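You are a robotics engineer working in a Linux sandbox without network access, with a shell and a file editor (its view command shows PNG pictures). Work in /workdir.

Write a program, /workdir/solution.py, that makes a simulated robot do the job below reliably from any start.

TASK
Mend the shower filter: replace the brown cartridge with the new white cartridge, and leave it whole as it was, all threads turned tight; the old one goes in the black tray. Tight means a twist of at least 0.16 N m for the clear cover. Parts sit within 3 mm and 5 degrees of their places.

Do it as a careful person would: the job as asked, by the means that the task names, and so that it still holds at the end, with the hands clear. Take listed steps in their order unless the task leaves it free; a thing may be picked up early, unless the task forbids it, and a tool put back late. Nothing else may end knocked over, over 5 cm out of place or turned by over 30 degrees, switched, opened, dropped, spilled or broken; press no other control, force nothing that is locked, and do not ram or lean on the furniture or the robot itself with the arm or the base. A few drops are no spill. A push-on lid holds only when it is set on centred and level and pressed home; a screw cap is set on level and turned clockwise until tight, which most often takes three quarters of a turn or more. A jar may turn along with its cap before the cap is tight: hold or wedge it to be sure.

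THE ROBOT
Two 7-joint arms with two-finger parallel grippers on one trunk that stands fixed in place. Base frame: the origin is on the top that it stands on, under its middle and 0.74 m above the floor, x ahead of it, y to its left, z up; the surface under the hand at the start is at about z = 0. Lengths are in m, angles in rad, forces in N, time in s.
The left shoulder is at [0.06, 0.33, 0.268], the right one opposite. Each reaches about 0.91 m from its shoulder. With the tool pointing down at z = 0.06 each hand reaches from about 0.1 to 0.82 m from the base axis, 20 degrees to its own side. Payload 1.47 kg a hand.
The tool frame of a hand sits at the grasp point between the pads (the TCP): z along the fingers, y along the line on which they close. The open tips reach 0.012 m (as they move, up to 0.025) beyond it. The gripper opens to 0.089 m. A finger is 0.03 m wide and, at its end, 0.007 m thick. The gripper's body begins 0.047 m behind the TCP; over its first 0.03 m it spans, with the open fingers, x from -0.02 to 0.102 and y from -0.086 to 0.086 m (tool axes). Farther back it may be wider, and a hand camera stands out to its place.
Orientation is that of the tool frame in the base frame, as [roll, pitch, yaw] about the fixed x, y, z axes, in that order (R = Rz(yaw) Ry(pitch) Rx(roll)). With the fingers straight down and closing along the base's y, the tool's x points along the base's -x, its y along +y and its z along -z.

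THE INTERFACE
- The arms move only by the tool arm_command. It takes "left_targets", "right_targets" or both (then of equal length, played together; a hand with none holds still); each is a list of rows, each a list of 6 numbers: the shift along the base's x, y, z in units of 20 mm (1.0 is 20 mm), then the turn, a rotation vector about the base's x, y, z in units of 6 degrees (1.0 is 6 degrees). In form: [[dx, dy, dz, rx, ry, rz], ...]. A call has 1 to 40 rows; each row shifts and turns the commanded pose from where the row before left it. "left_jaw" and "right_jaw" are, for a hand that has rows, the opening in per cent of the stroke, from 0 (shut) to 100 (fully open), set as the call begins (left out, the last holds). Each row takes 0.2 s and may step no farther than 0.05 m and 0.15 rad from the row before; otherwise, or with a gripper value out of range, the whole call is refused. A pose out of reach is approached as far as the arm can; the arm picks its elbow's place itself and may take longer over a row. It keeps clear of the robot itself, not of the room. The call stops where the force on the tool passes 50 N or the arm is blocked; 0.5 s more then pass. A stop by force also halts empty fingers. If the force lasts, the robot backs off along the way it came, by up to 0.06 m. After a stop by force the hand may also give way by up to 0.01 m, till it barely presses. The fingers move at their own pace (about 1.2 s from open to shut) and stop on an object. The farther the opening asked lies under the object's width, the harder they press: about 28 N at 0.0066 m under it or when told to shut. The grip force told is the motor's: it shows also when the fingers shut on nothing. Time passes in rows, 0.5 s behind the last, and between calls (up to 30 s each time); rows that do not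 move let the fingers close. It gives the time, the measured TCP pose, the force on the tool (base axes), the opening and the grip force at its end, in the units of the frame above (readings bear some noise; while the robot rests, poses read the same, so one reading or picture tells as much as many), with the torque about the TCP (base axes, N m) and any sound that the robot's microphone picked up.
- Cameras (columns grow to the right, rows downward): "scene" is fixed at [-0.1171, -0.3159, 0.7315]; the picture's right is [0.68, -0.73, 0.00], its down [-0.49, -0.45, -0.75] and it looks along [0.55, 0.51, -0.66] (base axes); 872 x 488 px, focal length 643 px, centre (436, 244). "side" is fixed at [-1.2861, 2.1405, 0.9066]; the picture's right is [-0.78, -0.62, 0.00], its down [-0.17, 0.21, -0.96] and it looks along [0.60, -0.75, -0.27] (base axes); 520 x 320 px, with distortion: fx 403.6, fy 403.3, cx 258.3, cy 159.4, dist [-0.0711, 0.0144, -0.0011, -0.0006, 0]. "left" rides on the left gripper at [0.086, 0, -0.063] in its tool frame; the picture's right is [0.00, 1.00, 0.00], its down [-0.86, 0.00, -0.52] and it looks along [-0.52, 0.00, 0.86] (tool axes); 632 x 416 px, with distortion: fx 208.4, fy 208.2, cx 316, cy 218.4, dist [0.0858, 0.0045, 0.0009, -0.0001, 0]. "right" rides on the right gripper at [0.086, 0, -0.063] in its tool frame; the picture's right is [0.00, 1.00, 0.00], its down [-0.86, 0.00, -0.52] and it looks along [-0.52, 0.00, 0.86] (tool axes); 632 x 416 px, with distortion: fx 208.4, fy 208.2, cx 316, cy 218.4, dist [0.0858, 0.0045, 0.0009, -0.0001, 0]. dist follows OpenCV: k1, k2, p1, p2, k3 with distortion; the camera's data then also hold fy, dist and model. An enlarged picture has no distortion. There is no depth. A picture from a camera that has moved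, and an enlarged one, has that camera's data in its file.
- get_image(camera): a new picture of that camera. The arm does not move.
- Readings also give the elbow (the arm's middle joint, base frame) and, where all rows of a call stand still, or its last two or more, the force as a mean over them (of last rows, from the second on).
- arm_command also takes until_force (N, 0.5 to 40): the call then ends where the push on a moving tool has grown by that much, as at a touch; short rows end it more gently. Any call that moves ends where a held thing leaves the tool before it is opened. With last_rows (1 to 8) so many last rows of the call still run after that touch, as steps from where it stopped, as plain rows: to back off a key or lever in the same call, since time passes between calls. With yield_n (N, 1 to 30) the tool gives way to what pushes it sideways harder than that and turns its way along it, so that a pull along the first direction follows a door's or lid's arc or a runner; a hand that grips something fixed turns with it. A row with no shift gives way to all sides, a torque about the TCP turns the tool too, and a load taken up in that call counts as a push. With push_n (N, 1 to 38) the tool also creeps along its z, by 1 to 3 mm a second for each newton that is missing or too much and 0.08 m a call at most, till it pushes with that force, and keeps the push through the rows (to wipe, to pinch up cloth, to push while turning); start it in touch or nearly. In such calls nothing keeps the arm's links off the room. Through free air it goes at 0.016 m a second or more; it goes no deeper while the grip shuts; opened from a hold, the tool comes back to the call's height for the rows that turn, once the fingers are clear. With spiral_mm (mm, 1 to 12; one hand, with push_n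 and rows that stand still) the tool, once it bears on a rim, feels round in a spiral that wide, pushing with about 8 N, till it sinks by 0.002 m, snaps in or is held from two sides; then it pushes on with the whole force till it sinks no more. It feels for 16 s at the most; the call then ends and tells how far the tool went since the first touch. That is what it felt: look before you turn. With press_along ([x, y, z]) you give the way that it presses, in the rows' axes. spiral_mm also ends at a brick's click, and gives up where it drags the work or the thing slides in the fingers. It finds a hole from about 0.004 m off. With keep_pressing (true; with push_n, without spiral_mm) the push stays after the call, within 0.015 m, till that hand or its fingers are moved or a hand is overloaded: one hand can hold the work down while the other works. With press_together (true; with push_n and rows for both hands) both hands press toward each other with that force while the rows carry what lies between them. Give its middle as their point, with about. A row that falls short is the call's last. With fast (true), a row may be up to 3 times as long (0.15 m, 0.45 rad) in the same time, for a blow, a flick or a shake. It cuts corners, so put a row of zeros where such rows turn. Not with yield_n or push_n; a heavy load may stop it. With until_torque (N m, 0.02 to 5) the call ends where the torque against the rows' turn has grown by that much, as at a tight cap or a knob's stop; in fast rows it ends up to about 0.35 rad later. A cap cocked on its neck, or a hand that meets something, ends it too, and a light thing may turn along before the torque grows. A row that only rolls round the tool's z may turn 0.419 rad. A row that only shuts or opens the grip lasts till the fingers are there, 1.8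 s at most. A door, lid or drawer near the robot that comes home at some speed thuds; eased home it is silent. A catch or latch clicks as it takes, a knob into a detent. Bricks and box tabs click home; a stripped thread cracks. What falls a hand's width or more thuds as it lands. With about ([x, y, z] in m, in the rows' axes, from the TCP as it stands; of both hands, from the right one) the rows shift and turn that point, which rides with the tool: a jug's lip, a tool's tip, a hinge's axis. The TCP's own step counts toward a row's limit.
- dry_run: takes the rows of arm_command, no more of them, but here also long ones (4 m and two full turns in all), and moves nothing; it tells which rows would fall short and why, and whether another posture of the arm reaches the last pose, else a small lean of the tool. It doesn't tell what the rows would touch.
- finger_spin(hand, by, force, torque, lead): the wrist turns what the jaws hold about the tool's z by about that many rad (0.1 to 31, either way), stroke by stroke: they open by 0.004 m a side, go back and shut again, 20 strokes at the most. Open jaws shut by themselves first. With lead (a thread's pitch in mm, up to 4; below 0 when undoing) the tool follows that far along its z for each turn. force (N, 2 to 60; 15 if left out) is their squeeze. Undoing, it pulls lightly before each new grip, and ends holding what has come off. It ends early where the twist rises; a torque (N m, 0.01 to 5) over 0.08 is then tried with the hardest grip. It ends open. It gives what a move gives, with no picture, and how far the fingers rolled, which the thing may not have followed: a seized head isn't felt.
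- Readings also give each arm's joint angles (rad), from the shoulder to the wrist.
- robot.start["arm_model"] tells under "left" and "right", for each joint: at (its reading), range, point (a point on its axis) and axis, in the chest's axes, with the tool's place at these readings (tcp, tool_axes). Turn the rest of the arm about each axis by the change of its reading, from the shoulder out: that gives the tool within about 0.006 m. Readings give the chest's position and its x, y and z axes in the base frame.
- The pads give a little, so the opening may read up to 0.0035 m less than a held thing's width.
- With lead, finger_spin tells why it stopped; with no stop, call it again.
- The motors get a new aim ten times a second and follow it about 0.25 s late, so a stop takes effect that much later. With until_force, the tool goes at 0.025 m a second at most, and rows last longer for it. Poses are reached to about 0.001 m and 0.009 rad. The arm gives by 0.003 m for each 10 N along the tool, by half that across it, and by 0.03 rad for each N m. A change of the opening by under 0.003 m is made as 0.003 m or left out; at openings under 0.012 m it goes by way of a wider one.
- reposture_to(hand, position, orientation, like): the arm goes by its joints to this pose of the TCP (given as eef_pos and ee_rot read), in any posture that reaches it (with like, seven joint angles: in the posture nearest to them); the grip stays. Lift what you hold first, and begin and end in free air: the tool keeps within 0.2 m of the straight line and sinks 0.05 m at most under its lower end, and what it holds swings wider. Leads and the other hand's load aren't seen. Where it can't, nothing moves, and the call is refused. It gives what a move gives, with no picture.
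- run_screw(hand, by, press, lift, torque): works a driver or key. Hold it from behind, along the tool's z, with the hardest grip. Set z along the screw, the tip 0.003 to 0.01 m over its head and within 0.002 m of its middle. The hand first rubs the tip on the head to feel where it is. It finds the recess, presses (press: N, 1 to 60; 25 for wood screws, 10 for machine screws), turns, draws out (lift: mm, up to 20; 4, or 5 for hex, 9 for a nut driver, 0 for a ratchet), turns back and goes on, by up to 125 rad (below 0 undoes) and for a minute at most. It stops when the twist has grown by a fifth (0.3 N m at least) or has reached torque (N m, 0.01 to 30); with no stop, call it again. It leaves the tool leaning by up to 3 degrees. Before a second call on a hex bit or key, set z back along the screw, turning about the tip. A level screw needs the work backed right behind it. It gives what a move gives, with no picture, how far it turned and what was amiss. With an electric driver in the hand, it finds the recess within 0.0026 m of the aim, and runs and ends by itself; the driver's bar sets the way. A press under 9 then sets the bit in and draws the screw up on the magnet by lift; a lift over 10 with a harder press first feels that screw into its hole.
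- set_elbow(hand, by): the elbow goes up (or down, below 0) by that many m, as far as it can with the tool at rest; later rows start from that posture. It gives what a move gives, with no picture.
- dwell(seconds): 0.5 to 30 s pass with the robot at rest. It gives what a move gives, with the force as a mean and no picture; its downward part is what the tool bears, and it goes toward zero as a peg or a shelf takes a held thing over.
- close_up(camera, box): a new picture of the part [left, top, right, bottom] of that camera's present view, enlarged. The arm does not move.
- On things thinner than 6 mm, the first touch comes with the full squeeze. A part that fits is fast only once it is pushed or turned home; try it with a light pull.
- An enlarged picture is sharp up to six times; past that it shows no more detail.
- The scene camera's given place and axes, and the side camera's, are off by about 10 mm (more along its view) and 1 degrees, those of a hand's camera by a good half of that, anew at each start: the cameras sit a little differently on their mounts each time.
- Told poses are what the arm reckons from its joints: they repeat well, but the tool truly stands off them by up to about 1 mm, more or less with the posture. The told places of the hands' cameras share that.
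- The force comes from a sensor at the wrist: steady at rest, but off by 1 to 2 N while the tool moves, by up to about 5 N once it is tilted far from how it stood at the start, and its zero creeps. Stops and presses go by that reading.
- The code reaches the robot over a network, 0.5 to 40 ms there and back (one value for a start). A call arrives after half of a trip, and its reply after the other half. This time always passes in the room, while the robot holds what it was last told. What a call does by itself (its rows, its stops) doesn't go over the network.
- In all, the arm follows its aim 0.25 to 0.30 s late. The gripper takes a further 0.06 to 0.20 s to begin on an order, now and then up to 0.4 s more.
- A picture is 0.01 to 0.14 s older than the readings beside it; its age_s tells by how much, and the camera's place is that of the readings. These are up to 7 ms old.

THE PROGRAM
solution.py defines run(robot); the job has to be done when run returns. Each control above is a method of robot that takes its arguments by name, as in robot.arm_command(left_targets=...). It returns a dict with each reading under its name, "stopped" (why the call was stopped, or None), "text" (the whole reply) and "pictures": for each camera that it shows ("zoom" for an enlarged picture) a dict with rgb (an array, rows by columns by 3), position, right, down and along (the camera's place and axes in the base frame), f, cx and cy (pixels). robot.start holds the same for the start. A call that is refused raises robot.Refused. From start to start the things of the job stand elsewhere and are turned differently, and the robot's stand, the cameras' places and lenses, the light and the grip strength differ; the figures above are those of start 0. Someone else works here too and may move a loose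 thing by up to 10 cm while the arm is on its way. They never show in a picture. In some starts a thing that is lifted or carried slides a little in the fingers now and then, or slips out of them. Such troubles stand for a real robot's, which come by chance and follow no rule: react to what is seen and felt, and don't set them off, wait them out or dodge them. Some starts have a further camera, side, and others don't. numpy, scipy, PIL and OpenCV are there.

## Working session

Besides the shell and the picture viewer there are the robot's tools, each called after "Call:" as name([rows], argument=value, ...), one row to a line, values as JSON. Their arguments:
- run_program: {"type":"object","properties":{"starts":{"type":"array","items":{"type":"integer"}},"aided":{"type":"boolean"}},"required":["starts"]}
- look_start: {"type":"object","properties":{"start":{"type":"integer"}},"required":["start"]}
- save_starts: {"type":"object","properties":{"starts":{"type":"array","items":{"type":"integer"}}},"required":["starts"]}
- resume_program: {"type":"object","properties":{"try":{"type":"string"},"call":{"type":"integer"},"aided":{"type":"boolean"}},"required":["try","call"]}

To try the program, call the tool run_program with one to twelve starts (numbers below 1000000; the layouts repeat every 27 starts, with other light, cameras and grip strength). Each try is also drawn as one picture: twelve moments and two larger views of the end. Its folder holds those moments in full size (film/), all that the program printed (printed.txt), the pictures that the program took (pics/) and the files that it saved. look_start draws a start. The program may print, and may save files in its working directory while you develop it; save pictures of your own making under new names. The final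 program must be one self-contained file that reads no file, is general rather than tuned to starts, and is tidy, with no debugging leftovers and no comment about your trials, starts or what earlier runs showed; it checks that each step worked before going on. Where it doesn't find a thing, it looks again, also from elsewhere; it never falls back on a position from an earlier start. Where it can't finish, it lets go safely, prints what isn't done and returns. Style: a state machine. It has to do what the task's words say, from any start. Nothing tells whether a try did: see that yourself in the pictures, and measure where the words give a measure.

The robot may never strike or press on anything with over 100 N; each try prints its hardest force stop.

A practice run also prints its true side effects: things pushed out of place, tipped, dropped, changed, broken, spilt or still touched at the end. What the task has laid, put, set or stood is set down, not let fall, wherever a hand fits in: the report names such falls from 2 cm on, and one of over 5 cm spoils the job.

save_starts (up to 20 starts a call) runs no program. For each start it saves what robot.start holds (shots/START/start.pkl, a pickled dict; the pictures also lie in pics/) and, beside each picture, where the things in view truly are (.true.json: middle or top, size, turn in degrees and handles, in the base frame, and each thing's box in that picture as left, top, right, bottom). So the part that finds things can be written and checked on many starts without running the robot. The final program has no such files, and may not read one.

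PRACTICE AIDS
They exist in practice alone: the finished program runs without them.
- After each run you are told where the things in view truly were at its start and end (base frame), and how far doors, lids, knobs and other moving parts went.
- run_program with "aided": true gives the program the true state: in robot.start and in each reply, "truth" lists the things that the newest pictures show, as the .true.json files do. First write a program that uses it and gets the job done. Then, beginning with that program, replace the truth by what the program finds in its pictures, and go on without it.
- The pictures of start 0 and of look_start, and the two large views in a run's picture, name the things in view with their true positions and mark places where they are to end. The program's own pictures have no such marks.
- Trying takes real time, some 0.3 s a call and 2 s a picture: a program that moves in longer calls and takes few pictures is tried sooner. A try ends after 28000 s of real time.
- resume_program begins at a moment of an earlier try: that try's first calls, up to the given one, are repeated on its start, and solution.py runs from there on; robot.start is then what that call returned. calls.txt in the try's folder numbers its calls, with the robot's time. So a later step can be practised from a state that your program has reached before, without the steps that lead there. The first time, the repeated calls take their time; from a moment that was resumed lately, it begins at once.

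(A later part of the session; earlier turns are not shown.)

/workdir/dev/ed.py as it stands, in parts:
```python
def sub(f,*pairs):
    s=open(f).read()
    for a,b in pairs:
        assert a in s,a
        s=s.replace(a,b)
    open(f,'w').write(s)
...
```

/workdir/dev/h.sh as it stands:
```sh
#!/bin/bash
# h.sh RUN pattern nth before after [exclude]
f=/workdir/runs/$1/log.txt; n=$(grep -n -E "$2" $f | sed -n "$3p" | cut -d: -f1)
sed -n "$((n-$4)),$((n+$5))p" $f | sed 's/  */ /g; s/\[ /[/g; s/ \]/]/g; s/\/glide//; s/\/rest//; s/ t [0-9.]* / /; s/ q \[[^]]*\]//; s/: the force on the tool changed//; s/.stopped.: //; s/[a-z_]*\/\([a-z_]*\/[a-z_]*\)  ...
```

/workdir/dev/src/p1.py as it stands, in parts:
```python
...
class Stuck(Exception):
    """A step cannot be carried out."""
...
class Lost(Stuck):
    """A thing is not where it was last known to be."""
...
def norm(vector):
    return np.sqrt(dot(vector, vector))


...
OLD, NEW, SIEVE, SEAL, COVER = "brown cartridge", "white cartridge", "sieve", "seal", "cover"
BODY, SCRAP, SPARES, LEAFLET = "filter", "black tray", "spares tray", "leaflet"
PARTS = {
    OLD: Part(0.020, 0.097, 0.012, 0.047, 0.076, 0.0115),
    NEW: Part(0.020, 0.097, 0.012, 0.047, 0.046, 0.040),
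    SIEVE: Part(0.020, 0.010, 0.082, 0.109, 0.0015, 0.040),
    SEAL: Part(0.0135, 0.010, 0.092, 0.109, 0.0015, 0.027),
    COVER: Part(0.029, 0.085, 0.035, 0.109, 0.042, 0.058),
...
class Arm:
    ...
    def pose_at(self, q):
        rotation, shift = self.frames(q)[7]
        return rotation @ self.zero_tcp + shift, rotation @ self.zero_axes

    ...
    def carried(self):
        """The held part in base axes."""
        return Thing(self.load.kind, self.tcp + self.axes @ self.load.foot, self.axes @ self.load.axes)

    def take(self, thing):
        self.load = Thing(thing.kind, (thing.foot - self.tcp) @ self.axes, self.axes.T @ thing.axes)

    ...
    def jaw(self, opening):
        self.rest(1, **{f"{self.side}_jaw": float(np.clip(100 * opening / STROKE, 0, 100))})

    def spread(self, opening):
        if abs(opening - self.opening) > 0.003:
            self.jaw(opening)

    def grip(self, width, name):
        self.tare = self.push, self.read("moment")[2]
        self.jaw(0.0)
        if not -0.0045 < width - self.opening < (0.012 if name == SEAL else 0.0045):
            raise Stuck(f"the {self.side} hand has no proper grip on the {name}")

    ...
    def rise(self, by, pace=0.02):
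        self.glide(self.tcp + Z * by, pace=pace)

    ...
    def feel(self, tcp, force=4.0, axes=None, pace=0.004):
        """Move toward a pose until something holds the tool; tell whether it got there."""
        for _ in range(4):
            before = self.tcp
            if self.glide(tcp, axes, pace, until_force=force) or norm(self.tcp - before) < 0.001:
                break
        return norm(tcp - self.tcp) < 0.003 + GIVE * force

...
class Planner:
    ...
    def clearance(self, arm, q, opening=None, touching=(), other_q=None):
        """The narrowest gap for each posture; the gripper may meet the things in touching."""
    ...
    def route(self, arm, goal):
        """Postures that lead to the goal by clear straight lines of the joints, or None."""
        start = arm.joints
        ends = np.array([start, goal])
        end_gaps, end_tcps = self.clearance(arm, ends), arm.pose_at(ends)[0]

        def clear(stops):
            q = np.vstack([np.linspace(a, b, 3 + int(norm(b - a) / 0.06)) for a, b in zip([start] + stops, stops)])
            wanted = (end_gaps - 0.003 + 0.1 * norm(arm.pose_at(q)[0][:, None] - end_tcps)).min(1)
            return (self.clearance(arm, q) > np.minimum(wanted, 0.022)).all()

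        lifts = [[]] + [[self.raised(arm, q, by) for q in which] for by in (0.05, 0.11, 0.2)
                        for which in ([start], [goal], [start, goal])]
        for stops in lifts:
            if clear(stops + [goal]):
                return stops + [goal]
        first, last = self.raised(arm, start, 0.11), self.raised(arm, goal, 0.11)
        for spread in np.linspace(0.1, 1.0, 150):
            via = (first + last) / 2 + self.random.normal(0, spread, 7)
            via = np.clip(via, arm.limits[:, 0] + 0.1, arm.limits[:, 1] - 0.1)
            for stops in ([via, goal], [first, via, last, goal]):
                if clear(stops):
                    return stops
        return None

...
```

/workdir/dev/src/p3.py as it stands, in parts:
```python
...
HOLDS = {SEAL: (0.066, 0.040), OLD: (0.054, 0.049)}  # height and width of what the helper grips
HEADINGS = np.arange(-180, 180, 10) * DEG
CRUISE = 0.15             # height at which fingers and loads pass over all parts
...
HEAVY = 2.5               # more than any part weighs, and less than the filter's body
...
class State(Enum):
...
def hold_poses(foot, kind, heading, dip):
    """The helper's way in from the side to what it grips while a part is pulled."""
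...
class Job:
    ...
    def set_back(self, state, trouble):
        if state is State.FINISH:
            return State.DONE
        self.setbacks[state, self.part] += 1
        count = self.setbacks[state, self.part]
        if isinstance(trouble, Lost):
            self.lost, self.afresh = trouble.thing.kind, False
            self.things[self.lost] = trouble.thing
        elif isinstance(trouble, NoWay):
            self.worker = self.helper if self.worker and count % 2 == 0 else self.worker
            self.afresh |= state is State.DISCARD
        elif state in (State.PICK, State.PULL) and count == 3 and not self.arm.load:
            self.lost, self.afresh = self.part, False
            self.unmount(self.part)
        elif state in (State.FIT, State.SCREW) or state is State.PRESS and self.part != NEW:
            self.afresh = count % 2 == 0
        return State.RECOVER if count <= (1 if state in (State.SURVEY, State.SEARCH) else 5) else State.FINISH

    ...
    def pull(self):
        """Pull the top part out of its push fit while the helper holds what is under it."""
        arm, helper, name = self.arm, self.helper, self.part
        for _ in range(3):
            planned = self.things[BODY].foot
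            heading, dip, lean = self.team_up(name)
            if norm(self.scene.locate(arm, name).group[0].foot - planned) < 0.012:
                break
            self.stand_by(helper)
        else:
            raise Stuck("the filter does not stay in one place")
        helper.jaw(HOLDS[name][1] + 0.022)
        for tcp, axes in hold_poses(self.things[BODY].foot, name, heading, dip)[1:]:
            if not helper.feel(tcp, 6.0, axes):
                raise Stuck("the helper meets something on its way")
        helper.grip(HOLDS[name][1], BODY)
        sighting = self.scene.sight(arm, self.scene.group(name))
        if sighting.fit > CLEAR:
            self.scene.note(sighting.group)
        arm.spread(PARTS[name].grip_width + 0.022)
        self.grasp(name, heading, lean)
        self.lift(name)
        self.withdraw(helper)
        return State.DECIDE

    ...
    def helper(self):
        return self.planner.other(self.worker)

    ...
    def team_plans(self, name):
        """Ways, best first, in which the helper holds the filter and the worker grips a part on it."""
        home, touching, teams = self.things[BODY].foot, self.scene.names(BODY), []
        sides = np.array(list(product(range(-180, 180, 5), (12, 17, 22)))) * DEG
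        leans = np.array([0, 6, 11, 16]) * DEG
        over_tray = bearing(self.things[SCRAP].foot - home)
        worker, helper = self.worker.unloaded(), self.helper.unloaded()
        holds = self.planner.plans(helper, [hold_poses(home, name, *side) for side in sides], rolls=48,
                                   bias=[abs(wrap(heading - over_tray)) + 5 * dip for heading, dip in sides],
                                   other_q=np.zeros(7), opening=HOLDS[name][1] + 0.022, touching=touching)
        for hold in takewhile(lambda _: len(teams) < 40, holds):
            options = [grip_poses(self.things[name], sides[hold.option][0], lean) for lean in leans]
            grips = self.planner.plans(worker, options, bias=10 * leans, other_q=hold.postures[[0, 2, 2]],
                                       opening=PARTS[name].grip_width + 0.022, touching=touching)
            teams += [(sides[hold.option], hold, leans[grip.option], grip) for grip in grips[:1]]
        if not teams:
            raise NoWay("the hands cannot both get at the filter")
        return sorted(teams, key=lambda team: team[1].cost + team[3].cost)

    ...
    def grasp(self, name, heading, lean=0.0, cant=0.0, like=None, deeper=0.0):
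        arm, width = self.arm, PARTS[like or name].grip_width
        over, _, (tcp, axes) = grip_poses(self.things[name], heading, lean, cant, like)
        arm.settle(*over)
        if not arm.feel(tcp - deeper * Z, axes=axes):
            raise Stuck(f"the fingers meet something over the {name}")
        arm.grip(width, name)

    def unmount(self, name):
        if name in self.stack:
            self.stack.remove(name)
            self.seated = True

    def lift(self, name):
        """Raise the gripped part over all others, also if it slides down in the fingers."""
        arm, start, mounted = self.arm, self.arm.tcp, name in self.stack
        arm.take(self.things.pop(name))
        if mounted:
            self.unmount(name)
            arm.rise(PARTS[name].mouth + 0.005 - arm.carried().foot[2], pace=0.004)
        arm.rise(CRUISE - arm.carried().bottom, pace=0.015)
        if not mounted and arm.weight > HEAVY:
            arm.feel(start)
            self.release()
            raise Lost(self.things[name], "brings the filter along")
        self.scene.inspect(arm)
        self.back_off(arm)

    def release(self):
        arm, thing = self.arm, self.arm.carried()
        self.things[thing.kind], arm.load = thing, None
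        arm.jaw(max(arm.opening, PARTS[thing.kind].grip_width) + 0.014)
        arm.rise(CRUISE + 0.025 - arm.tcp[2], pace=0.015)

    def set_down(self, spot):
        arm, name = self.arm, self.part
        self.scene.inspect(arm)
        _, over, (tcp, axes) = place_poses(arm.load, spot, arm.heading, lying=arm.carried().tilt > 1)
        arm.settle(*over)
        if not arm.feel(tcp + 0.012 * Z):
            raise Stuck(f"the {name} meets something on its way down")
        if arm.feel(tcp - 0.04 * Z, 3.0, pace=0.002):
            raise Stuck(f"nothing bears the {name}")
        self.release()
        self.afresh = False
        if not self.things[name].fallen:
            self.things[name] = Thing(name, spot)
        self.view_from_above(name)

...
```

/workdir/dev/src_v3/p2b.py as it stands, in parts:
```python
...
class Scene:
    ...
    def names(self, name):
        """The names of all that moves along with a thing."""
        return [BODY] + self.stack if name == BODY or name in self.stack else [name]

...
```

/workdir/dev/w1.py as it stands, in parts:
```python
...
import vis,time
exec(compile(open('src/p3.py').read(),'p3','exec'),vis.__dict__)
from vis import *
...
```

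Call:
run_program(starts=[5455,5464,5477,5482,5491,5504,5460,5465,5468,5471,5472,5474], aided=true)

```text
start 5455: the program ran to its end; ended at 905 s after 689 calls; force stops 0; side effects: none; picture: runs/054_start5455/film.png
truly, at the start (base frame, m): shower filter body middle [0.551, -0.084, 0.024], turned 95.0 degrees; white cartridge middle [0.465, -0.217, 0.054], turned 91.0 degrees; steel sieve middle [0.551, -0.084, 0.087], turned 95.0 degrees; red seal middle [0.551, -0.084, 0.097], turned 95.0 degrees; clear cover middle [0.551, -0.084, 0.078], turned 95.0 degrees; brown cartridge middle [0.551, -0.084, 0.061], turned 95.0 degrees; black tray top [0.458, 0.118, 0.005], turned 50.0 degrees; black tray middle [0.458, 0.118, 0.011], turned 50.0 degrees; spares tray middle [0.436, -0.263, 0.008], turned 91.0 degrees; shower filter leaflet middle [0.188, 0.018, 0.133], turned 91.0 degrees
truly, at the end (base frame, m): shower filter body middle [0.547, -0.079, 0.024], turned 45.0 degrees; white cartridge middle [0.547, -0.078, 0.061], turned 75.0 degrees; steel sieve middle [0.547, -0.079, 0.087], turned 98.0 degrees; red seal middle [0.547, -0.078, 0.097], turned 160.0 degrees; clear cover middle [0.547, -0.079, 0.078], turned -171.0 degrees; brown cartridge middle [0.461, 0.116, 0.054], turned 111.0 degrees; black tray top [0.458, 0.118, 0.005], turned 50.0 degrees; toy boat middle [0.5, -0.6, 0.018], turned 160.0 degrees; spares tray middle [0.436, -0.263, 0.008], turned 91.0 degrees
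INJECTED drop cover park/set_down/settle/glide [ 0.4394 -0.0823  0.1502]
park: the cover slipped from the fingers
INJECTED drop seal pull/withdraw/jaw/rest [ 0.5495 -0.0818  0.15  ]
park: the seal slipped from the fingers
INJECTED drop sieve park/set_down/settle/glide [0.3252 0.2098 0.15  ]
park: the sieve slipped from the fingers
Done: the cartridge is replaced and the cover tightened with at least 0.21 N m.
SUMMARY calls 689 pictures 240 setbacks {('PARK', 'cover'): 1, ('PARK', 'seal'): 1, ('PARK', 'sieve'): 1} cpu 143

start 5464: the program ran to its end; ended at 489 s after 344 calls; force stops 0; side effects: none; picture: runs/054_start5464/film.png
truly, at the start (base frame, m): shower filter body middle [0.523, 0.03, 0.024], turned 107.0 degrees; white cartridge middle [0.467, -0.136, 0.054], turned 84.0 degrees; steel sieve middle [0.523, 0.03, 0.087], turned 107.0 degrees; red seal middle [0.523, 0.03, 0.097], turned 107.0 degrees; clear cover middle [0.523, 0.03, 0.078], turned 107.0 degrees; brown cartridge middle [0.523, 0.03, 0.061], turned 107.0 degrees; black tray top [0.508, 0.252, 0.005], turned 65.0 degrees; black tray middle [0.508, 0.252, 0.011], turned 65.0 degrees; shower filter leaflet middle [0.185, 0.022, 0.133], turned 89.0 degrees; spares tray middle [0.432, -0.177, 0.008], turned 84.0 degrees
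truly, at the end (base frame, m): shower filter body middle [0.526, 0.033, 0.024], turned 76.0 degrees; white cartridge middle [0.467, -0.136, 0.054], turned 84.0 degrees; steel sieve middle [0.525, 0.032, 0.087], turned 76.0 degrees; red seal middle [0.404, 0.128, 0.014], turned 162.0 degrees; clear cover middle [0.367, -0.006, 0.043], turned 108.0 degrees; brown cartridge middle [0.526, 0.033, 0.061], turned 76.0 degrees; black tray top [0.508, 0.252, 0.005], turned 65.0 degrees; toy boat middle [0.5, -0.5, 0.018], turned 160.0 degrees; folding card middle [0.163, -0.74, 0.132], turned 90.0 degrees
INJECTED drop cover unscrew/lift/rise/glide [0.5258 0.0327 0.1151]
unscrew: the cover slipped from the fingers
INJECTED drop seal pull/withdraw/glide [0.5254 0.0307 0.1504]
park: the seal slipped from the fingers
park: the seal meets something on its way down
park: the seal meets something on its way down
park: the seal meets something on its way down
park: the seal meets something on its way down
park: the seal meets something on its way down
Not done: the white cartridge is not fitted; the sieve is not fitted; the seal is not fitted; the cover is not fitted; the brown cartridge is not in the black tray; the cover is not tightened.
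SUMMARY calls 344 pictures 156 setbacks {('UNSCREW', 'cover'): 1, ('PARK', 'seal'): 6} cpu 117

start 5477: the program ran to its end; ended at 982 s after 757 calls; force stops 0; side effects: none; picture: runs/054_start5477/film.png
truly, at the start (base frame, m): shower filter body middle [0.503, 0.093, 0.024], turned 64.0 degrees; white cartridge middle [0.468, -0.084, 0.054], turned 83.0 degrees; steel sieve middle [0.503, 0.093, 0.087], turned 64.0 degrees; red seal middle [0.503, 0.093, 0.097], turned 64.0 degrees; clear cover middle [0.503, 0.093, 0.078], turned 64.0 degrees; brown cartridge middle [0.503, 0.093, 0.061], turned 64.0 degrees; black tray top [0.487, 0.317, 0.005], turned 58.0 degrees; black tray middle [0.487, 0.317, 0.011], turned 58.0 degrees; shower filter leaflet middle [0.181, 0.025, 0.133], turned 91.0 degrees; spares tray middle [0.433, -0.125, 0.008], turned 83.0 degrees
truly, at the end (base frame, m): shower filter body middle [0.506, 0.104, 0.024], turned 76.0 degrees; white cartridge middle [0.506, 0.103, 0.061], turned 85.0 degrees; steel sieve middle [0.507, 0.103, 0.087], turned 109.0 degrees; red seal middle [0.507, 0.104, 0.097], turned 127.0 degrees; clear cover middle [0.506, 0.104, 0.078], turned -120.0 degrees; brown cartridge middle [0.497, 0.309, 0.054], turned -83.0 degrees; black tray top [0.487, 0.317, 0.005], turned 58.0 degrees; folding card middle [0.163, -0.69, 0.132], turned 90.0 degrees; toy boat middle [0.5, -0.45, 0.018], turned 160.0 degrees; black tray middle [0.487, 0.317, 0.011], turned 58.0 degrees
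INJECTED drop seal pull/withdraw/glide [0.5055 0.099  0.1499]
park: the seal slipped from the fingers
INJECTED drop brown cartridge park/travel/swing [0.5061 0.0959 0.1534]
park: the brown cartridge slipped from the fingers
INJECTED drop cover fit/approach/go_over/travel/swing [0.3863 0.0398 0.1498]
fit: the cover slipped from the fingers
Done: the cartridge is replaced and the cover tightened with at least 0.25 N m.
SUMMARY calls 757 pictures 287 setbacks {('PARK', 'seal'): 1, ('PARK', 'brown cartridge'): 1, ('FIT', 'cover'): 1} cpu 187

start 5482: the program ran to its end; ended at 736 s after 675 calls; force stops 0; side effects: none; picture: runs/054_start5482/film.png
truly, at the start (base frame, m): shower filter body middle [0.551, -0.084, 0.024], turned 95.0 degrees; white cartridge middle [0.465, -0.217, 0.054], turned 91.0 degrees; steel sieve middle [0.551, -0.084, 0.087], turned 95.0 degrees; red seal middle [0.551, -0.084, 0.097], turned 95.0 degrees; clear cover middle [0.551, -0.084, 0.078], turned 95.0 degrees; brown cartridge middle [0.551, -0.084, 0.061], turned 95.0 degrees; black tray top [0.458, 0.118, 0.005], turned 50.0 degrees; spares tray middle [0.436, -0.263, 0.008], turned 91.0 degrees; shower filter leaflet middle [0.188, 0.018, 0.133], turned 91.0 degrees; black tray middle [0.458, 0.118, 0.011], turned 50.0 degrees
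truly, at the end (base frame, m): shower filter body middle [0.557, -0.083, 0.024], turned 133.0 degrees; white cartridge middle [0.465, -0.217, 0.054], turned 91.0 degrees; steel sieve middle [0.357, 0.196, 0.005], turned -105.0 degrees; red seal middle [0.377, 0.036, 0.005], turned -86.0 degrees; clear cover middle [0.421, -0.081, 0.043], turned -85.0 degrees; brown cartridge middle [0.564, -0.082, 0.083], turned 133.0 degrees; black tray top [0.458, 0.118, 0.005], turned 50.0 degrees; toy boat middle [0.5, -0.6, 0.018], turned 160.0 degrees; spares tray middle [0.436, -0.263, 0.008], turned 91.0 degrees
INJECTED drop brown cartridge pull/withdraw/glide [ 0.5549 -0.084   0.1497]
discard: the brown cartridge slipped from the fingers
pick: the brown cartridge brings the filter along
pick: the brown cartridge brings the filter along
pick: the brown cartridge brings the filter along
pick: the brown cartridge brings the filter along
pick: the brown cartridge brings the filter along
pick: the brown cartridge brings the filter along
Not done: the white cartridge is not fitted; the sieve is not fitted; the seal is not fitted; the cover is not fitted; the brown cartridge is not in the black tray; the cover is not tightened.
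SUMMARY calls 675 pictures 448 setbacks {('DISCARD', 'brown cartridge'): 1, ('PICK', 'brown cartridge'): 6} cpu 261

start 5491: the program ran to its end; ended at 1045 s after 782 calls; force stops 0; side effects: none; picture: runs/054_start5491/film.png
truly, at the start (base frame, m): shower filter body middle [0.523, 0.03, 0.024], turned 107.0 degrees; white cartridge middle [0.467, -0.136, 0.054], turned 84.0 degrees; steel sieve middle [0.523, 0.03, 0.087], turned 107.0 degrees; red seal middle [0.523, 0.03, 0.097], turned 107.0 degrees; clear cover middle [0.523, 0.03, 0.078], turned 107.0 degrees; brown cartridge middle [0.523, 0.03, 0.061], turned 107.0 degrees; black tray top [0.509, 0.251, 0.005], turned 65.0 degrees; spares tray middle [0.432, -0.177, 0.008], turned 84.0 degrees; black tray middle [0.509, 0.251, 0.011], turned 65.0 degrees; shower filter leaflet middle [0.185, 0.022, 0.133], turned 89.0 degrees
truly, at the end (base frame, m): shower filter body middle [0.526, 0.033, 0.024], turned 58.0 degrees; white cartridge middle [0.526, 0.033, 0.061], turned 80.0 degrees; steel sieve middle [0.527, 0.033, 0.087], turned 48.0 degrees; red seal middle [0.527, 0.033, 0.097], turned 100.0 degrees; clear cover middle [0.526, 0.033, 0.078], turned 92.0 degrees; brown cartridge middle [0.507, 0.251, 0.054], turned -1.0 degrees; black tray top [0.509, 0.251, 0.005], turned 65.0 degrees; toy boat middle [0.5, -0.5, 0.018], turned 160.0 degrees; folding card middle [0.163, -0.74, 0.132], turned 90.0 degrees
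INJECTED drop cover park/travel/swing [0.524  0.0313 0.1478]
park: the cover slipped from the fingers
INJECTED drop brown cartridge pull/withdraw/glide [0.5241 0.032  0.1495]
park: the brown cartridge slipped from the fingers
pick: the brown cartridge brings the filter along
Done: the cartridge is replaced and the cover tightened with at least 0.21 N m.
SUMMARY calls 782 pictures 308 setbacks {('PARK', 'cover'): 1, ('PARK', 'brown cartridge'): 1, ('PICK', 'brown cartridge'): 1} cpu 224

start 5504: the program ran to its end; ended at 1044 s after 803 calls; force stops 0; side effects: filter old was dropped, not set down; picture: runs/054_start5504/film.png
truly, at the start (base frame, m): shower filter body middle [0.503, 0.093, 0.024], turned 64.0 degrees; white cartridge middle [0.468, -0.084, 0.054], turned 83.0 degrees; steel sieve middle [0.503, 0.093, 0.087], turned 64.0 degrees; red seal middle [0.503, 0.093, 0.097], turned 64.0 degrees; clear cover middle [0.503, 0.093, 0.078], turned 64.0 degrees; brown cartridge middle [0.503, 0.093, 0.061], turned 64.0 degrees; black tray top [0.487, 0.317, 0.005], turned 58.0 degrees; black tray middle [0.487, 0.317, 0.011], turned 58.0 degrees; spares tray middle [0.433, -0.125, 0.008], turned 83.0 degrees; shower filter leaflet middle [0.181, 0.025, 0.133], turned 91.0 degrees
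truly, at the end (base frame, m): shower filter body middle [0.512, 0.099, 0.024], turned 12.0 degrees; white cartridge middle [0.511, 0.098, 0.061], turned 18.0 degrees; steel sieve middle [0.511, 0.098, 0.087], turned 62.0 degrees; red seal middle [0.511, 0.098, 0.097], turned 65.0 degrees; clear cover middle [0.512, 0.099, 0.078], turned 40.0 degrees; brown cartridge middle [0.488, 0.316, 0.054], turned 131.0 degrees; black tray top [0.487, 0.317, 0.005], turned 58.0 degrees; folding card middle [0.163, -0.69, 0.132], turned 90.0 degrees; toy boat middle [0.5, -0.45, 0.018], turned 160.0 degrees; black tray middle [0.487, 0.317, 0.011], turned 58.0 degrees
INJECTED drop cover park/set_down/settle/glide [0.3648 0.0299 0.1503]
park: the cover slipped from the fingers
INJECTED drop seal pull/withdraw/stand_by/look_from/travel/swing [0.5044 0.0916 0.149 ]
park: the seal slipped from the fingers
INJECTED drop brown cartridge discard/set_down/settle/glide [0.4871 0.34   0.1499]
discard: the brown cartridge slipped from the fingers
Done: the cartridge is replaced and the cover tightened with at least 0.18 N m.
SUMMARY calls 799 pictures 304 setbacks {('PARK', 'cover'): 1, ('PARK', 'seal'): 1, ('DISCARD', 'brown cartridge'): 1} cpu 209

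start 5460: the program ran to its end; ended at 1073 s after 814 calls; force stops 0; side effects: none; picture: runs/054_start5460/film.png
truly, at the start (base frame, m): shower filter body middle [0.31, 0.095, 0.024], turned -74.0 degrees; white cartridge middle [0.243, 0.267, 0.054], turned -86.0 degrees; steel sieve middle [0.31, 0.095, 0.087], turned -74.0 degrees; red seal middle [0.31, 0.095, 0.097], turned -74.0 degrees; clear cover middle [0.31, 0.095, 0.078], turned -74.0 degrees; brown cartridge middle [0.31, 0.095, 0.061], turned -74.0 degrees; black tray top [0.26, -0.075, 0.005], turned -62.0 degrees; shower filter leaflet middle [0.538, 0.122, 0.133], turned -85.0 degrees; spares tray middle [0.27, 0.314, 0.008], turned -86.0 degrees; black tray middle [0.26, -0.075, 0.011], turned -62.0 degrees
truly, at the end (base frame, m): shower filter body middle [0.319, 0.092, 0.024], turned -28.0 degrees; white cartridge middle [0.318, 0.092, 0.061], turned -108.0 degrees; steel sieve middle [0.318, 0.092, 0.087], turned -146.0 degrees; red seal middle [0.319, 0.092, 0.097], turned -34.0 degrees; clear cover middle [0.319, 0.092, 0.078], turned -8.0 degrees; brown cartridge middle [0.255, -0.073, 0.054], turned 131.0 degrees; black tray top [0.26, -0.075, 0.005], turned -62.0 degrees; spares tray middle [0.27, 0.314, 0.008], turned -86.0 degrees; toy boat middle [0.2, 0.65, 0.018], turned -20.0 degrees
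INJECTED drop seal park/travel/swing [0.3177 0.0912 0.1486]
park: the seal slipped from the fingers
INJECTED drop brown cartridge pull/withdraw/glide [0.3202 0.0919 0.1483]
discard: the brown cartridge slipped from the fingers
INJECTED drop white cartridge fit/settle/glide [0.3445 0.0875 0.1498]
fit: the white cartridge slipped from the fingers
fit: the cover slipped from the fingers
Done: the cartridge is replaced and the cover tightened with at least 0.23 N m.
SUMMARY calls 807 pictures 353 setbacks {('PARK', 'seal'): 1, ('DISCARD', 'brown cartridge'): 1, ('FIT', 'white cartridge'): 1, ('FIT', 'cover'): 1} cpu 209

start 5465: the program ran to its end; ended at 871 s after 676 calls; force stops 0; side effects: none; picture: runs/054_start5465/film.png
truly, at the start (base frame, m): shower filter body middle [0.3, 0.172, 0.024], turned -38.0 degrees; white cartridge middle [0.285, 0.331, 0.054], turned -89.0 degrees; steel sieve middle [0.3, 0.172, 0.087], turned -38.0 degrees; clear cover middle [0.3, 0.172, 0.078], turned -38.0 degrees; brown cartridge middle [0.3, 0.172, 0.061], turned -38.0 degrees; black tray top [0.33, -0.074, 0.005], turned -108.0 degrees; shower filter leaflet middle [0.582, 0.179, 0.133], turned -85.0 degrees; black tray middle [0.33, -0.074, 0.011], turned -108.0 degrees; spares tray middle [0.314, 0.376, 0.008], turned -89.0 degrees; toy boat middle [0.25, 0.7, 0.018], turned -20.0 degrees
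truly, at the end (base frame, m): shower filter body middle [0.31, 0.169, 0.024], turned -111.0 degrees; white cartridge middle [0.31, 0.169, 0.061], turned 173.0 degrees; steel sieve middle [0.309, 0.169, 0.087], turned -113.0 degrees; red seal middle [0.309, 0.168, 0.097], turned 175.0 degrees; clear cover middle [0.31, 0.169, 0.078], turned 8.0 degrees; brown cartridge middle [0.329, -0.072, 0.054], turned 158.0 degrees; black tray top [0.33, -0.074, 0.005], turned -108.0 degrees; spares tray middle [0.314, 0.376, 0.008], turned -89.0 degrees; toy boat middle [0.25, 0.7, 0.018], turned -20.0 degrees
INJECTED drop cover park/travel/swing [0.3078 0.1703 0.1503]
park: the cover slipped from the fingers
INJECTED drop brown cartridge pull/withdraw/jaw/rest [0.3055 0.1705 0.1493]
discard: the brown cartridge slipped from the fingers
INJECTED drop white cartridge fit/approach/go_over/travel/swing [0.2843 0.3303 0.1502]
fit: the white cartridge slipped from the fingers
Done: the cartridge is replaced and the cover tightened with at least 0.19 N m.
SUMMARY calls 676 pictures 267 setbacks {('PARK', 'cover'): 1, ('DISCARD', 'brown cartridge'): 1, ('FIT', 'white cartridge'): 1} cpu 174

start 5468: the program ran to its end; ended at 819 s after 667 calls; force stops 0; side effects: none; picture: runs/054_start5468/film.png
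truly, at the start (base frame, m): shower filter body middle [0.255, 0.062, 0.024], turned -133.0 degrees; white cartridge middle [0.297, 0.216, 0.054], turned -82.0 degrees; steel sieve middle [0.255, 0.062, 0.087], turned -133.0 degrees; red seal middle [0.255, 0.062, 0.097], turned -133.0 degrees; clear cover middle [0.255, 0.062, 0.078], turned -133.0 degrees; brown cartridge middle [0.255, 0.062, 0.061], turned -133.0 degrees; black tray top [0.259, -0.103, 0.005], turned -84.0 degrees; black tray middle [0.259, -0.103, 0.011], turned -84.0 degrees; shower filter leaflet middle [0.586, 0.109, 0.133], turned -83.0 degrees; spares tray middle [0.32, 0.265, 0.008], turned -82.0 degrees
truly, at the end (base frame, m): shower filter body middle [0.265, 0.053, 0.024], turned -126.0 degrees; white cartridge middle [0.265, 0.053, 0.061], turned -149.0 degrees; steel sieve middle [0.265, 0.054, 0.087], turned -147.0 degrees; red seal middle [0.265, 0.053, 0.097], turned 31.0 degrees; clear cover middle [0.265, 0.053, 0.078], turned -8.0 degrees; brown cartridge middle [0.249, -0.101, 0.054], turned 54.0 degrees; black tray top [0.259, -0.103, 0.005], turned -84.0 degrees; toy boat middle [0.25, 0.6, 0.018], turned -20.0 degrees; spares tray middle [0.32, 0.265, 0.008], turned -82.0 degrees
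INJECTED drop brown cartridge pull/withdraw/jaw/rest [0.2633 0.0595 0.1495]
discard: the brown cartridge slipped from the fingers
INJECTED drop white cartridge fit/approach/go_over/travel/swing [0.2973 0.2163 0.1494]
fit: the white cartridge slipped from the fingers
pick: the left hand has no proper grip on the sieve
INJECTED drop sieve fit/settle/glide [0.2603 0.0594 0.1169]
fit: the sieve slipped from the fingers
Done: the cartridge is replaced and the cover tightened with at least 0.24 N m.
SUMMARY calls 667 pictures 279 setbacks {('DISCARD', 'brown cartridge'): 1, ('FIT', 'white cartridge'): 1, ('PICK', 'sieve'): 1, ('FIT', 'sieve'): 1} cpu 149

start 5471: the program ran to its end; ended at 816 s after 561 calls; force stops 0; side effects: none; picture: runs/054_start5471/film.png
truly, at the start (base frame, m): shower filter body middle [0.392, 0.151, 0.024], turned -93.0 degrees; white cartridge middle [0.288, 0.283, 0.054], turned -92.0 degrees; steel sieve middle [0.392, 0.151, 0.087], turned -93.0 degrees; red seal middle [0.392, 0.151, 0.097], turned -93.0 degrees; clear cover middle [0.392, 0.151, 0.078], turned -93.0 degrees; brown cartridge middle [0.392, 0.151, 0.061], turned -93.0 degrees; black tray top [0.303, -0.057, 0.005], turned -78.0 degrees; spares tray middle [0.319, 0.327, 0.008], turned -92.0 degrees; shower filter leaflet middle [0.584, 0.151, 0.133], turned -80.0 degrees; black tray middle [0.303, -0.057, 0.011], turned -78.0 degrees; toy boat middle [0.25, 0.7, 0.018], turned -20.0 degrees
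truly, at the end (base frame, m): shower filter body middle [0.39, 0.152, 0.024], turned 148.0 degrees; white cartridge middle [0.389, 0.151, 0.061], turned 112.0 degrees; steel sieve middle [0.389, 0.151, 0.087], turned 138.0 degrees; red seal middle [0.388, 0.151, 0.097], turned -2.0 degrees; clear cover middle [0.39, 0.152, 0.078], turned -94.0 degrees; brown cartridge middle [0.302, -0.055, 0.054], turned -108.0 degrees; black tray top [0.303, -0.057, 0.005], turned -78.0 degrees; spares tray middle [0.319, 0.327, 0.008], turned -92.0 degrees; toy boat middle [0.25, 0.7, 0.018], turned -20.0 degrees
INJECTED drop brown cartridge discard/go_over/travel/swing [ 0.1738 -0.0684  0.1423]
discard: the brown cartridge slipped from the fingers
tighten: the cover does not get tight
Done: the cartridge is replaced and the cover tightened with at least 0.23 N m.
SUMMARY calls 561 pictures 146 setbacks {('DISCARD', 'brown cartridge'): 1, ('TIGHTEN', 'cover'): 1} cpu 91

start 5472: the program ran to its end; ended at 897 s after 625 calls; force stops 1, the hardest at 50 N; side effects: none; picture: runs/054_start5472/film.png
truly, at the start (base frame, m): shower filter body middle [0.288, 0.112, 0.024], turned -66.0 degrees; white cartridge middle [0.302, 0.333, 0.054], turned -91.0 degrees; steel sieve middle [0.288, 0.112, 0.087], turned -66.0 degrees; red seal middle [0.288, 0.112, 0.097], turned -66.0 degrees; clear cover middle [0.288, 0.112, 0.078], turned -66.0 degrees; brown cartridge middle [0.288, 0.112, 0.061], turned -66.0 degrees; black tray top [0.331, -0.066, 0.005], turned -72.0 degrees; shower filter leaflet middle [0.576, 0.057, 0.133], turned -91.0 degrees; spares tray middle [0.332, 0.378, 0.008], turned -91.0 degrees; black tray middle [0.331,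 -0.066, 0.011], turned -72.0 degrees
truly, at the end (base frame, m): shower filter body middle [0.296, 0.11, 0.024], turned -77.0 degrees; white cartridge middle [0.297, 0.11, 0.061], turned -160.0 degrees; steel sieve middle [0.297, 0.11, 0.087], turned -73.0 degrees; red seal middle [0.296, 0.11, 0.097], turned -147.0 degrees; clear cover middle [0.296, 0.11, 0.078], turned 44.0 degrees; brown cartridge middle [0.335, -0.065, 0.054], turned -143.0 degrees; black tray top [0.331, -0.066, 0.005], turned -72.0 degrees; spares tray middle [0.332, 0.378, 0.008], turned -91.0 degrees; toy boat middle [0.25, 0.7, 0.018], turned -20.0 degrees
INJECTED drop cover park/travel/swing [0.2935 0.1083 0.1491]
park: the cover slipped from the fingers
INJECTED drop brown cartridge pull/withdraw/stand_by/look_from/travel/swing/swing [0.294  0.109  0.1491]
discard: the brown cartridge slipped from the fingers
press: the seal stands 6 mm over its seat
Done: the cartridge is replaced and the cover tightened with at least 0.27 N m.
SUMMARY calls 624 pictures 215 setbacks {('PARK', 'cover'): 1, ('DISCARD', 'brown cartridge'): 1, ('PRESS', 'seal'): 1} cpu 153

start 5474: the program ran to its end; ended at 692 s after 485 calls; force stops 0; side effects: none; picture: runs/054_start5474/film.png
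truly, at the start (base frame, m): shower filter body middle [0.404, 0.112, 0.024], turned -82.0 degrees; white cartridge middle [0.288, 0.306, 0.054], turned -87.0 degrees; steel sieve middle [0.404, 0.112, 0.087], turned -82.0 degrees; clear cover middle [0.404, 0.112, 0.078], turned -82.0 degrees; brown cartridge middle [0.404, 0.112, 0.061], turned -82.0 degrees; black tray top [0.297, -0.062, 0.005], turned -98.0 degrees; shower filter leaflet middle [0.587, 0.226, 0.133], turned -85.0 degrees; spares tray middle [0.316, 0.352, 0.008], turned -87.0 degrees; black tray middle [0.297, -0.062, 0.011], turned -98.0 degrees
truly, at the end (base frame, m): shower filter body middle [0.417, 0.105, 0.024], turned -50.0 degrees; white cartridge middle [0.417, 0.105, 0.061], turned -132.0 degrees; steel sieve middle [0.418, 0.105, 0.087], turned -65.0 degrees; red seal middle [0.418, 0.104, 0.097], turned -106.0 degrees; clear cover middle [0.417, 0.105, 0.078], turned -52.0 degrees; brown cartridge middle [0.296, -0.061, 0.054], turned 158.0 degrees; black tray top [0.297, -0.062, 0.005], turned -98.0 degrees; spares tray middle [0.316, 0.352, 0.008], turned -87.0 degrees; toy boat middle [0.25, 0.7, 0.018], turned -20.0 degrees
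INJECTED drop cover park/set_down/settle/glide [0.2937 0.0437 0.1504]
park: the cover slipped from the fingers
Done: the cartridge is replaced and the cover tightened with at least 0.21 N m.
SUMMARY calls 485 pictures 137 setbacks {('PARK', 'cover'): 1} cpu 100
```

```bash
cd /workdir/dev; ./h.sh 054_start5464 "seal meets something" 1 24 0; echo;  ./h.sh 054_start5482 "brings the filter" 1 14 0; echo; grep -v "^ " ../runs/054_start5504/log.txt | sed -n '/INJECTED drop brown/,$p' | head -10 | cut -d' ' -f1-3 | tr '\n' '|'; ./h.sh 054_start5504 "STATE discard" 2 14 26
```

```text
 V sight fit 0.61 filte e[-0.4 0.] yaw 0 seal e[1.1 0.7 -0.3] tilt 0/24
 #287 spread/jaw r [0.5269 0.0297 0.1746] F [-0.4 -0.5 0.3] Mz 0.0 w 0.0488 0.1 
 #288 grasp/feel r [0.5261 0.0298 0.1321] F [-0.1 -0.4 0.3] Mz 0.0 w 0.0488 0.0 
 #289 grip/jaw r [0.5267 0.0299 0.1337] F [-0.2 -0.7 4.1] Mz 0.02 w 0.0237 27.5 
 #290 lift/rise r [0.5264 0.0285 0.1379] F [3.1 0.9 -5.9] Mz 0.02 w 0.0159 27.7 
 #291 lift/rise r [0.5265 0.0293 0.1846] F [-0.5 -0.9 0.2] Mz 0.0 w 0.0111 28.3 
 T red seal [0.522, 0.03, 0.152] 103.0 68
 V inspect fit 0.14 0.17 seal e[3. 1.3 7.6] tilt 1/68 load [0.0006 -0. 0.0301] [-0.0997 0.0173 -0.9949]
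 #293 withdraw/jaw l [0.5163 0.0448 0.069] F [-2.2 -0.3 0.6] Mz 0.28 w 0.0703 0.0 
 #294 pull/withdraw l [0.4887 0.085 0.0793] F [-2.1 -0.4 0.5] Mz 0.28 w 0.0703 0.0 
 #295 pull/withdraw l [0.4647 0.1169 0.187] F [-2. -0.3 0.6] Mz 0.25 w 0.0703 0.0 
 #296 stand_by/travel/swing l [0.4646 0.1177 0.2976] F [-2.1 -0.5 0.6] Mz 0.28 w 0.0703 0.1 
 #297 look_from/swing/swing l [0.3925 0.1545 0.3959] F [-1.8 -0.5 -0.8] Mz 0.24 w 0.0703 0.2 
 #298 look_from/swing/swing l [0.3294 0.4806 0.3802] F [-0.3 -0.2 0.1] Mz 0.0 w 0.0703 0.1 
STATE park seal right cpu 97
 #299 travel/swing r [0.3829 0.1328 0.1808] F [-0.3 -0.3 0.1] Mz 0.02 w 0.0111 27.7 
 T red seal [0.38, 0.129, 0.148] 159.0 69
 V inspect fit 0.21 0.15 seal e[0.5 3.8 7.8] tilt 1/69 load [0.0006 -0. 0.0301] [-0.0997 0.0173 -0.9949]
 #302 set_down/settle r [0.4081 0.1311 0.1792] F [-0.3 -0.6 0.4] Mz 0.01 w 0.0111 27.6 
 #303 set_down/feel r [0.4079 0.1313 0.0469] F [-0.9 -0.6 1.2] Mz 0.02 w 0.0111 27.7 {'row 35 d): the force on the tool change'}
 #304 set_down/feel r [0.4082 0.1316 0.0469] F [-0.3 0.1 0.3] Mz 0.02 w 0.0111 27.7 {'row 2 ()'}
park: the seal meets something on its way down

 V sight fit 0.70 brown e[-11.3 -5.4 -49.7] tilt 164/12 
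STATE pick brown cartridge right cpu 95
 #265 approach/travel/swing r [0.5729 -0.0781 0.1754] F [-0.6 0. 0.] Mz 0.01 w 0.0885 0.0 
 #266 spread/jaw r [0.573 -0.0783 0.1752] F [-0.5 -0.2 0.] Mz 0.01 w 0.034 0.1 
 V sight fit 0.71 brown e[-1.2 -0.4 -0.9] tilt 11/12 
 #269 grasp/settle r [0.5717 -0.0786 0.1752] F [-0.3 -0.2 0.1] Mz 0.01 w 0.034 0.1 
 #270 grasp/feel r [0.5731 -0.0782 0.1336] F [-0.4 -0.4 0.1] Mz -0.01 w 0.0335 0.0 
 #271 grip/jaw r [0.5731 -0.0783 0.1334] F [-0.3 -0.8 0.] Mz 0.01 w 0.012 28.0 
 #272 lift/rise r [0.5727 -0.0789 0.2527] F [-0.4 -0.5 -3.9] Mz 0.0 w 0.012 27.7 
 #273 lift/feel r [0.5731 -0.0787 0.1336] F [-0.4 -0.4 -2.3] Mz 0.0 w 0.012 27.4 
 #274 release/jaw r [0.5731 -0.0787 0.1337] F [-0.1 -0.2 0.] Mz -0.01 w 0.026 0.0 
 #275 release/rise r [0.5726 -0.0787 0.1746] F [-0.3 -0.1 -0.2] Mz 0.0 w 0.026 0.0 
pick: the brown cartridge brings the filter along

INJECTED drop brown|discard: the brown|STATE recover brown|STATE search brown|STATE pick brown|STATE discard brown|STATE pick white|STATE fit white|STATE press white|STATE pick sieve| V sight fit 0.42 brown e[-7.7 -198.8 40.1] tilt 140/0 
STATE pick brown cartridge left cpu 192
 #477 approach/travel/swing l [0.4881 0.3397 0.1752] F [-0.3 -0.1 0.3] Mz 0.02 w 0.0888 0.1 
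 #478 spread/jaw l [0.4877 0.3398 0.1753] F [0. -0.1 -0.2] Mz 0.01 w 0.0336 0.1 
 V sight fit 0.82 brown e[0.4 -0.5 -0.5] tilt 0/0 
 #481 grasp/feel l [0.4883 0.34 0.1071] F [0. -0.3 0.1] Mz 0.01 w 0.0336 0.1 
 #482 grip/jaw l [0.4881 0.34 0.1069] F [-0.1 -0.4 0.] Mz 0.01 w 0.012 25.5 
 #483 lift/rise l [0.4877 0.3396 0.2517] F [0.1 0. -1.] Mz 0.0 w 0.012 24.7 
 T brown cartridge [0.487, 0.34, 0.199] 140.0 0
 V inspect fit 0.69 0.69 brown e[-0.7 0.2 -0.1] tilt 0/0 load [0.0012 0.0001 0.1013] [0.006 -0.0055 -1.]
STATE discard brown cartridge left cpu 193
 #485 view_from_above/travel/swing l [0.421 0.2026 0.2452] F [0.2 -0.2 -0.9] Mz 0.01 w 0.012 24.9 
 T brown cartridge [0.42, 0.203, 0.192] 140.0 0
 #487 go_over/swing/swing l [0.3972 0.258 0.1674] F [-1.3 -1.2 0.1] Mz -0.1 w 0.012 24.8 
 REFUSED reposture_to it found no way there; nothing moved [1.5281966112397127, -0.6710499009719691, -1.166139971237194, 2.1376811349093043, -0.631220
 REFUSED reposture_to it found no way there; nothing moved [1.5564111196281856, -0.669224768945345, -1.1866122540232626, 2.121685272094482, -0.6352653
 REFUSED reposture_to it found no way there; nothing moved [1.5840568870438079, -0.6680297740659322, -1.2080931432653736, 2.104737387382424, -0.639599
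 REFUSED reposture_to it found no way there; nothing moved [1.4488042496647011, -0.6785684278696031, -1.1176562960661074, 2.1753236173640094, -0.62185
 #488 discard/travel/swing l [0.5093 0.2986 0.2514] F [0. -0.1 -0.8] Mz 0.0 w 0.012 24.8 
 T brown cartridge [0.508, 0.3, 0.198] 131.0 0
 V inspect fit 0.69 0.69 brown e[-0.1 -0.1 0.4] tilt 0/0 load [0.001 0.0004 0.1015] [0.0089 -0.005 -0.9999]
 #490 set_down/settle l [0.4898 0.3144 0.2513] F [-0.2 -0.4 -0.9] Mz -0.01 w 0.012 24.7 
 #491 set_down/feel l [0.4897 0.3147 0.1186] F [0.1 -0.3 -0.9] Mz 0.02 w 0.012 24.9 
 #492 set_down/feel l [0.4892 0.3149 0.1069] F [-0.1 -0.4 0.2] Mz 0.0 w 0.012 25.1 {'row 9 ( '}
 #493 set_down/feel l [0.4894 0.3149 0.1069] F [-0.4 -0.7 0.1] Mz 0.0 w 0.012 25.0 {'row 2 ( '}
 #494 release/jaw l [0.4894 0.3149 0.1068] F [-0.2 -0.4 -0.2] Mz 0.01 w 0.026 0.0 
 #495 release/rise l [0.4897 0.3149 0.1745] F [-0.1 -0.3 0.2] Mz 0.01 w 0.026 0.1 
 #496 view_from_above/travel/swing l [0.4887 0.3162 0.175] F [-0.1 -0.4 0.2] Mz 0.01 w 0.026 0.0 
 T brown cartridge [0.488, 0.316, 0.054] 131.0 0
 V sight fit 0.81 brown e[-0. -0.2 -0.5] tilt 0/0 
 #499 stand_by/travel/swing l [0.4889 0.3165 0.2258] F [-0.3 0.1 -0.3] Mz 0.01 w 0.026 0.1 
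```

```bash
cd /workdir/dev; python3 - <<'E'
from ed import *
sub('src/p3.py',('''        if not arm.feel(tcp + 0.012 * Z):
            raise Stuck(f"the {name} meets something on its way down")
        if arm.feel(tcp - 0.04 * Z, 3.0, pace=0.002):
            raise Stuck(f"nothing bears the {name}")
''','''        arm.feel(tcp + 0.012 * Z)
        arm.feel(tcp - 0.04 * Z, 3.0, pace=0.002)
        if norm(arm.tcp - tcp) > 0.033:
            raise Stuck(f"the {name} does not come to rest on its spot")
'''),
('''    def lift(self, name):
        """Raise the gripped part over all others, also if it slides down in the fingers."""
        arm, start, mounted = self.arm, self.arm.tcp, name in self.stack
        arm.take(self.things.pop(name))
        if mounted:
            self.unmount(name)
            arm.rise(PARTS[name].mouth + 0.005 - arm.carried().foot[2], pace=0.004)
        arm.rise(CRUISE - arm.carried().bottom, pace=0.015)
        if not mounted and arm.weight > HEAVY:
            arm.feel(start)
            self.release()
            raise Lost(self.things[name], "brings the filter along")
''','''    def lift(self, name, helped=False):
        """Raise the gripped part over all others, also if it slides down in the fingers."""
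        arm, start, thing = self.arm, self.arm.tcp, self.things.pop(name)
        free = PARTS[name].mouth + 0.005 - thing.foot[2] if name in self.stack else 0.015
        self.unmount(name)
        arm.take(thing)
        arm.rise(free, pace=0.004)
        if arm.weight > HEAVY and not helped:
            arm.feel(start)
            self.release()
            self.stack.append(name)
            self.seated, self.afresh = False, True
            raise Stuck(f"the {name} brings the filter along")
        arm.rise(CRUISE - arm.carried().bottom, pace=0.015)
'''),
('''        elif state in (State.FIT, State.SCREW) or state is State.PRESS and self.part != NEW:
''','''        elif state in (State.FIT, State.PRESS, State.SCREW):
'''),
('''        arm, helper, name = self.arm, self.helper, self.part
''','''        arm, helper, name, like = self.arm, self.helper, self.part, PULLED_LIKE[self.part]
'''),
('''        helper.jaw(HOLDS[name][1] + 0.022)
        for tcp, axes in hold_poses(self.things[BODY].foot, name, heading, dip)[1:]:
''','''        helper.jaw(HOLDS[like][1] + 0.022)
        for tcp, axes in hold_poses(self.things[BODY].foot, like, heading, dip)[1:]:
'''),
("        helper.grip(HOLDS[name][1], BODY)","        helper.grip(HOLDS[like][1], BODY)"),
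('''        arm.spread(PARTS[name].grip_width + 0.022)
        self.grasp(name, heading, lean)
        self.lift(name)
''','''        arm.spread(PARTS[like].grip_width + 0.022)
        self.grasp(name, heading, lean, like=like)
        self.lift(name, helped=True)
'''),
('''        home, touching, teams = self.things[BODY].foot, self.scene.names(BODY), []
''','''        home, touching, like, teams = self.things[BODY].foot, self.scene.names(BODY), PULLED_LIKE[name], []
'''),
("[hold_poses(home, name, *side) for side in sides]","[hold_poses(home, like, *side) for side in sides]"),
("opening=HOLDS[name][1] + 0.022, touching=touching)","opening=HOLDS[like][1] + 0.022, touching=touching)"),
("sides[hold.option][0], lean) for lean in leans]","sides[hold.option][0], lean, like=like) for lean in leans]"),
("opening=PARTS[name].grip_width + 0.022, touching=touching)","opening=PARTS[like].grip_width + 0.022, touching=touching)"),
("HEADINGS = np.arange","PULLED_LIKE = {SEAL: SEAL, OLD: OLD, NEW: OLD}       # either cartridge is pulled by its stem\nHEADINGS = np.arange"),
)
sub('src/p1.py',('''        def clear(stops):
            q = np.vstack([np.linspace(a, b, 3 + int(norm(b - a) / 0.06)) for a, b in zip([start] + stops, stops)])
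            wanted = (end_gaps - 0.003 + 0.1 * norm(arm.pose_at(q)[0][:, None] - end_tcps)).min(1)
            return (self.clearance(arm, q) > np.minimum(wanted, 0.022)).all()
''','''        def clear(stops, sag=np.inf):
            q = np.vstack([np.linspace(a, b, 3 + int(norm(b - a) / 0.06)) for a, b in zip([start] + stops, stops)])
            tcps = arm.pose_at(q)[0]
            wanted = np.minimum((end_gaps - 0.003 + 0.1 * norm(tcps[:, None] - end_tcps)).min(1), 0.022)
            return tcps[:, 2].min() > end_tcps[:, 2].min() - sag and (self.clearance(arm, q) > wanted).all()
'''),('''        for stops in lifts:
            if clear(stops + [goal]):
''','''        for sag, stops in product((0.03, np.inf), lifts):
            if clear(stops + [goal], sag):
'''))
E
ls ../runs/054_start5504; grep -L INJECTED $(grep -l "brown cartridge slipped" ../runs/*/log.txt); grep -n "get_image" ../runs/054_start5482/log.txt | grep seek | head -2; grep -n "INJECTED" -A3 ../runs/054_start5482/log.txt | cut -c1-100; sed -n '190,200p' ../runs/054_start5482/calls.txt | cut -c1-120
```

```text
calls.txt
film
film.png
log.txt
pics
printed.txt
record.pkl
solution.py
../runs/017_start5/log.txt
../runs/039_start2709/log.txt
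../runs/039_start2718/log.txt
260:  #189 search/seek/review/look get_image
269:  #191 search/seek/review/look get_image
247:INJECTED drop brown cartridge pull/withdraw/glide [ 0.5549 -0.084   0.1497]
248-  #182 pull/withdraw/glide l t 309.7 [ 0.5452 -0.0217  0.0729] F [0.4 0.  0.5] Mz -0.19 w 0.0705
249-  #183 pull/withdraw/glide l t 311.4 [0.538 0.016 0.184] F [ 0.6 -0.3  0.4] Mz -0.2 w 0.0705 0.1
250-  #184 stand_by/look_from/travel/swing l t 316.6 [0.3304 0.4802 0.3803] F [ 0.3 -0.2 -0.2] Mz 0.
190 334.7 s reposture_to
191 334.7 s get_image
192 335.4 s close_up
193 337.4 s close_up
194 339.0 s close_up
195 341.6 s close_up
196 343.5 s close_up
197 343.6 s close_up
198 344.6 s reposture_to
199 348.5 s reposture_to
200 349.4 s reposture_to
```

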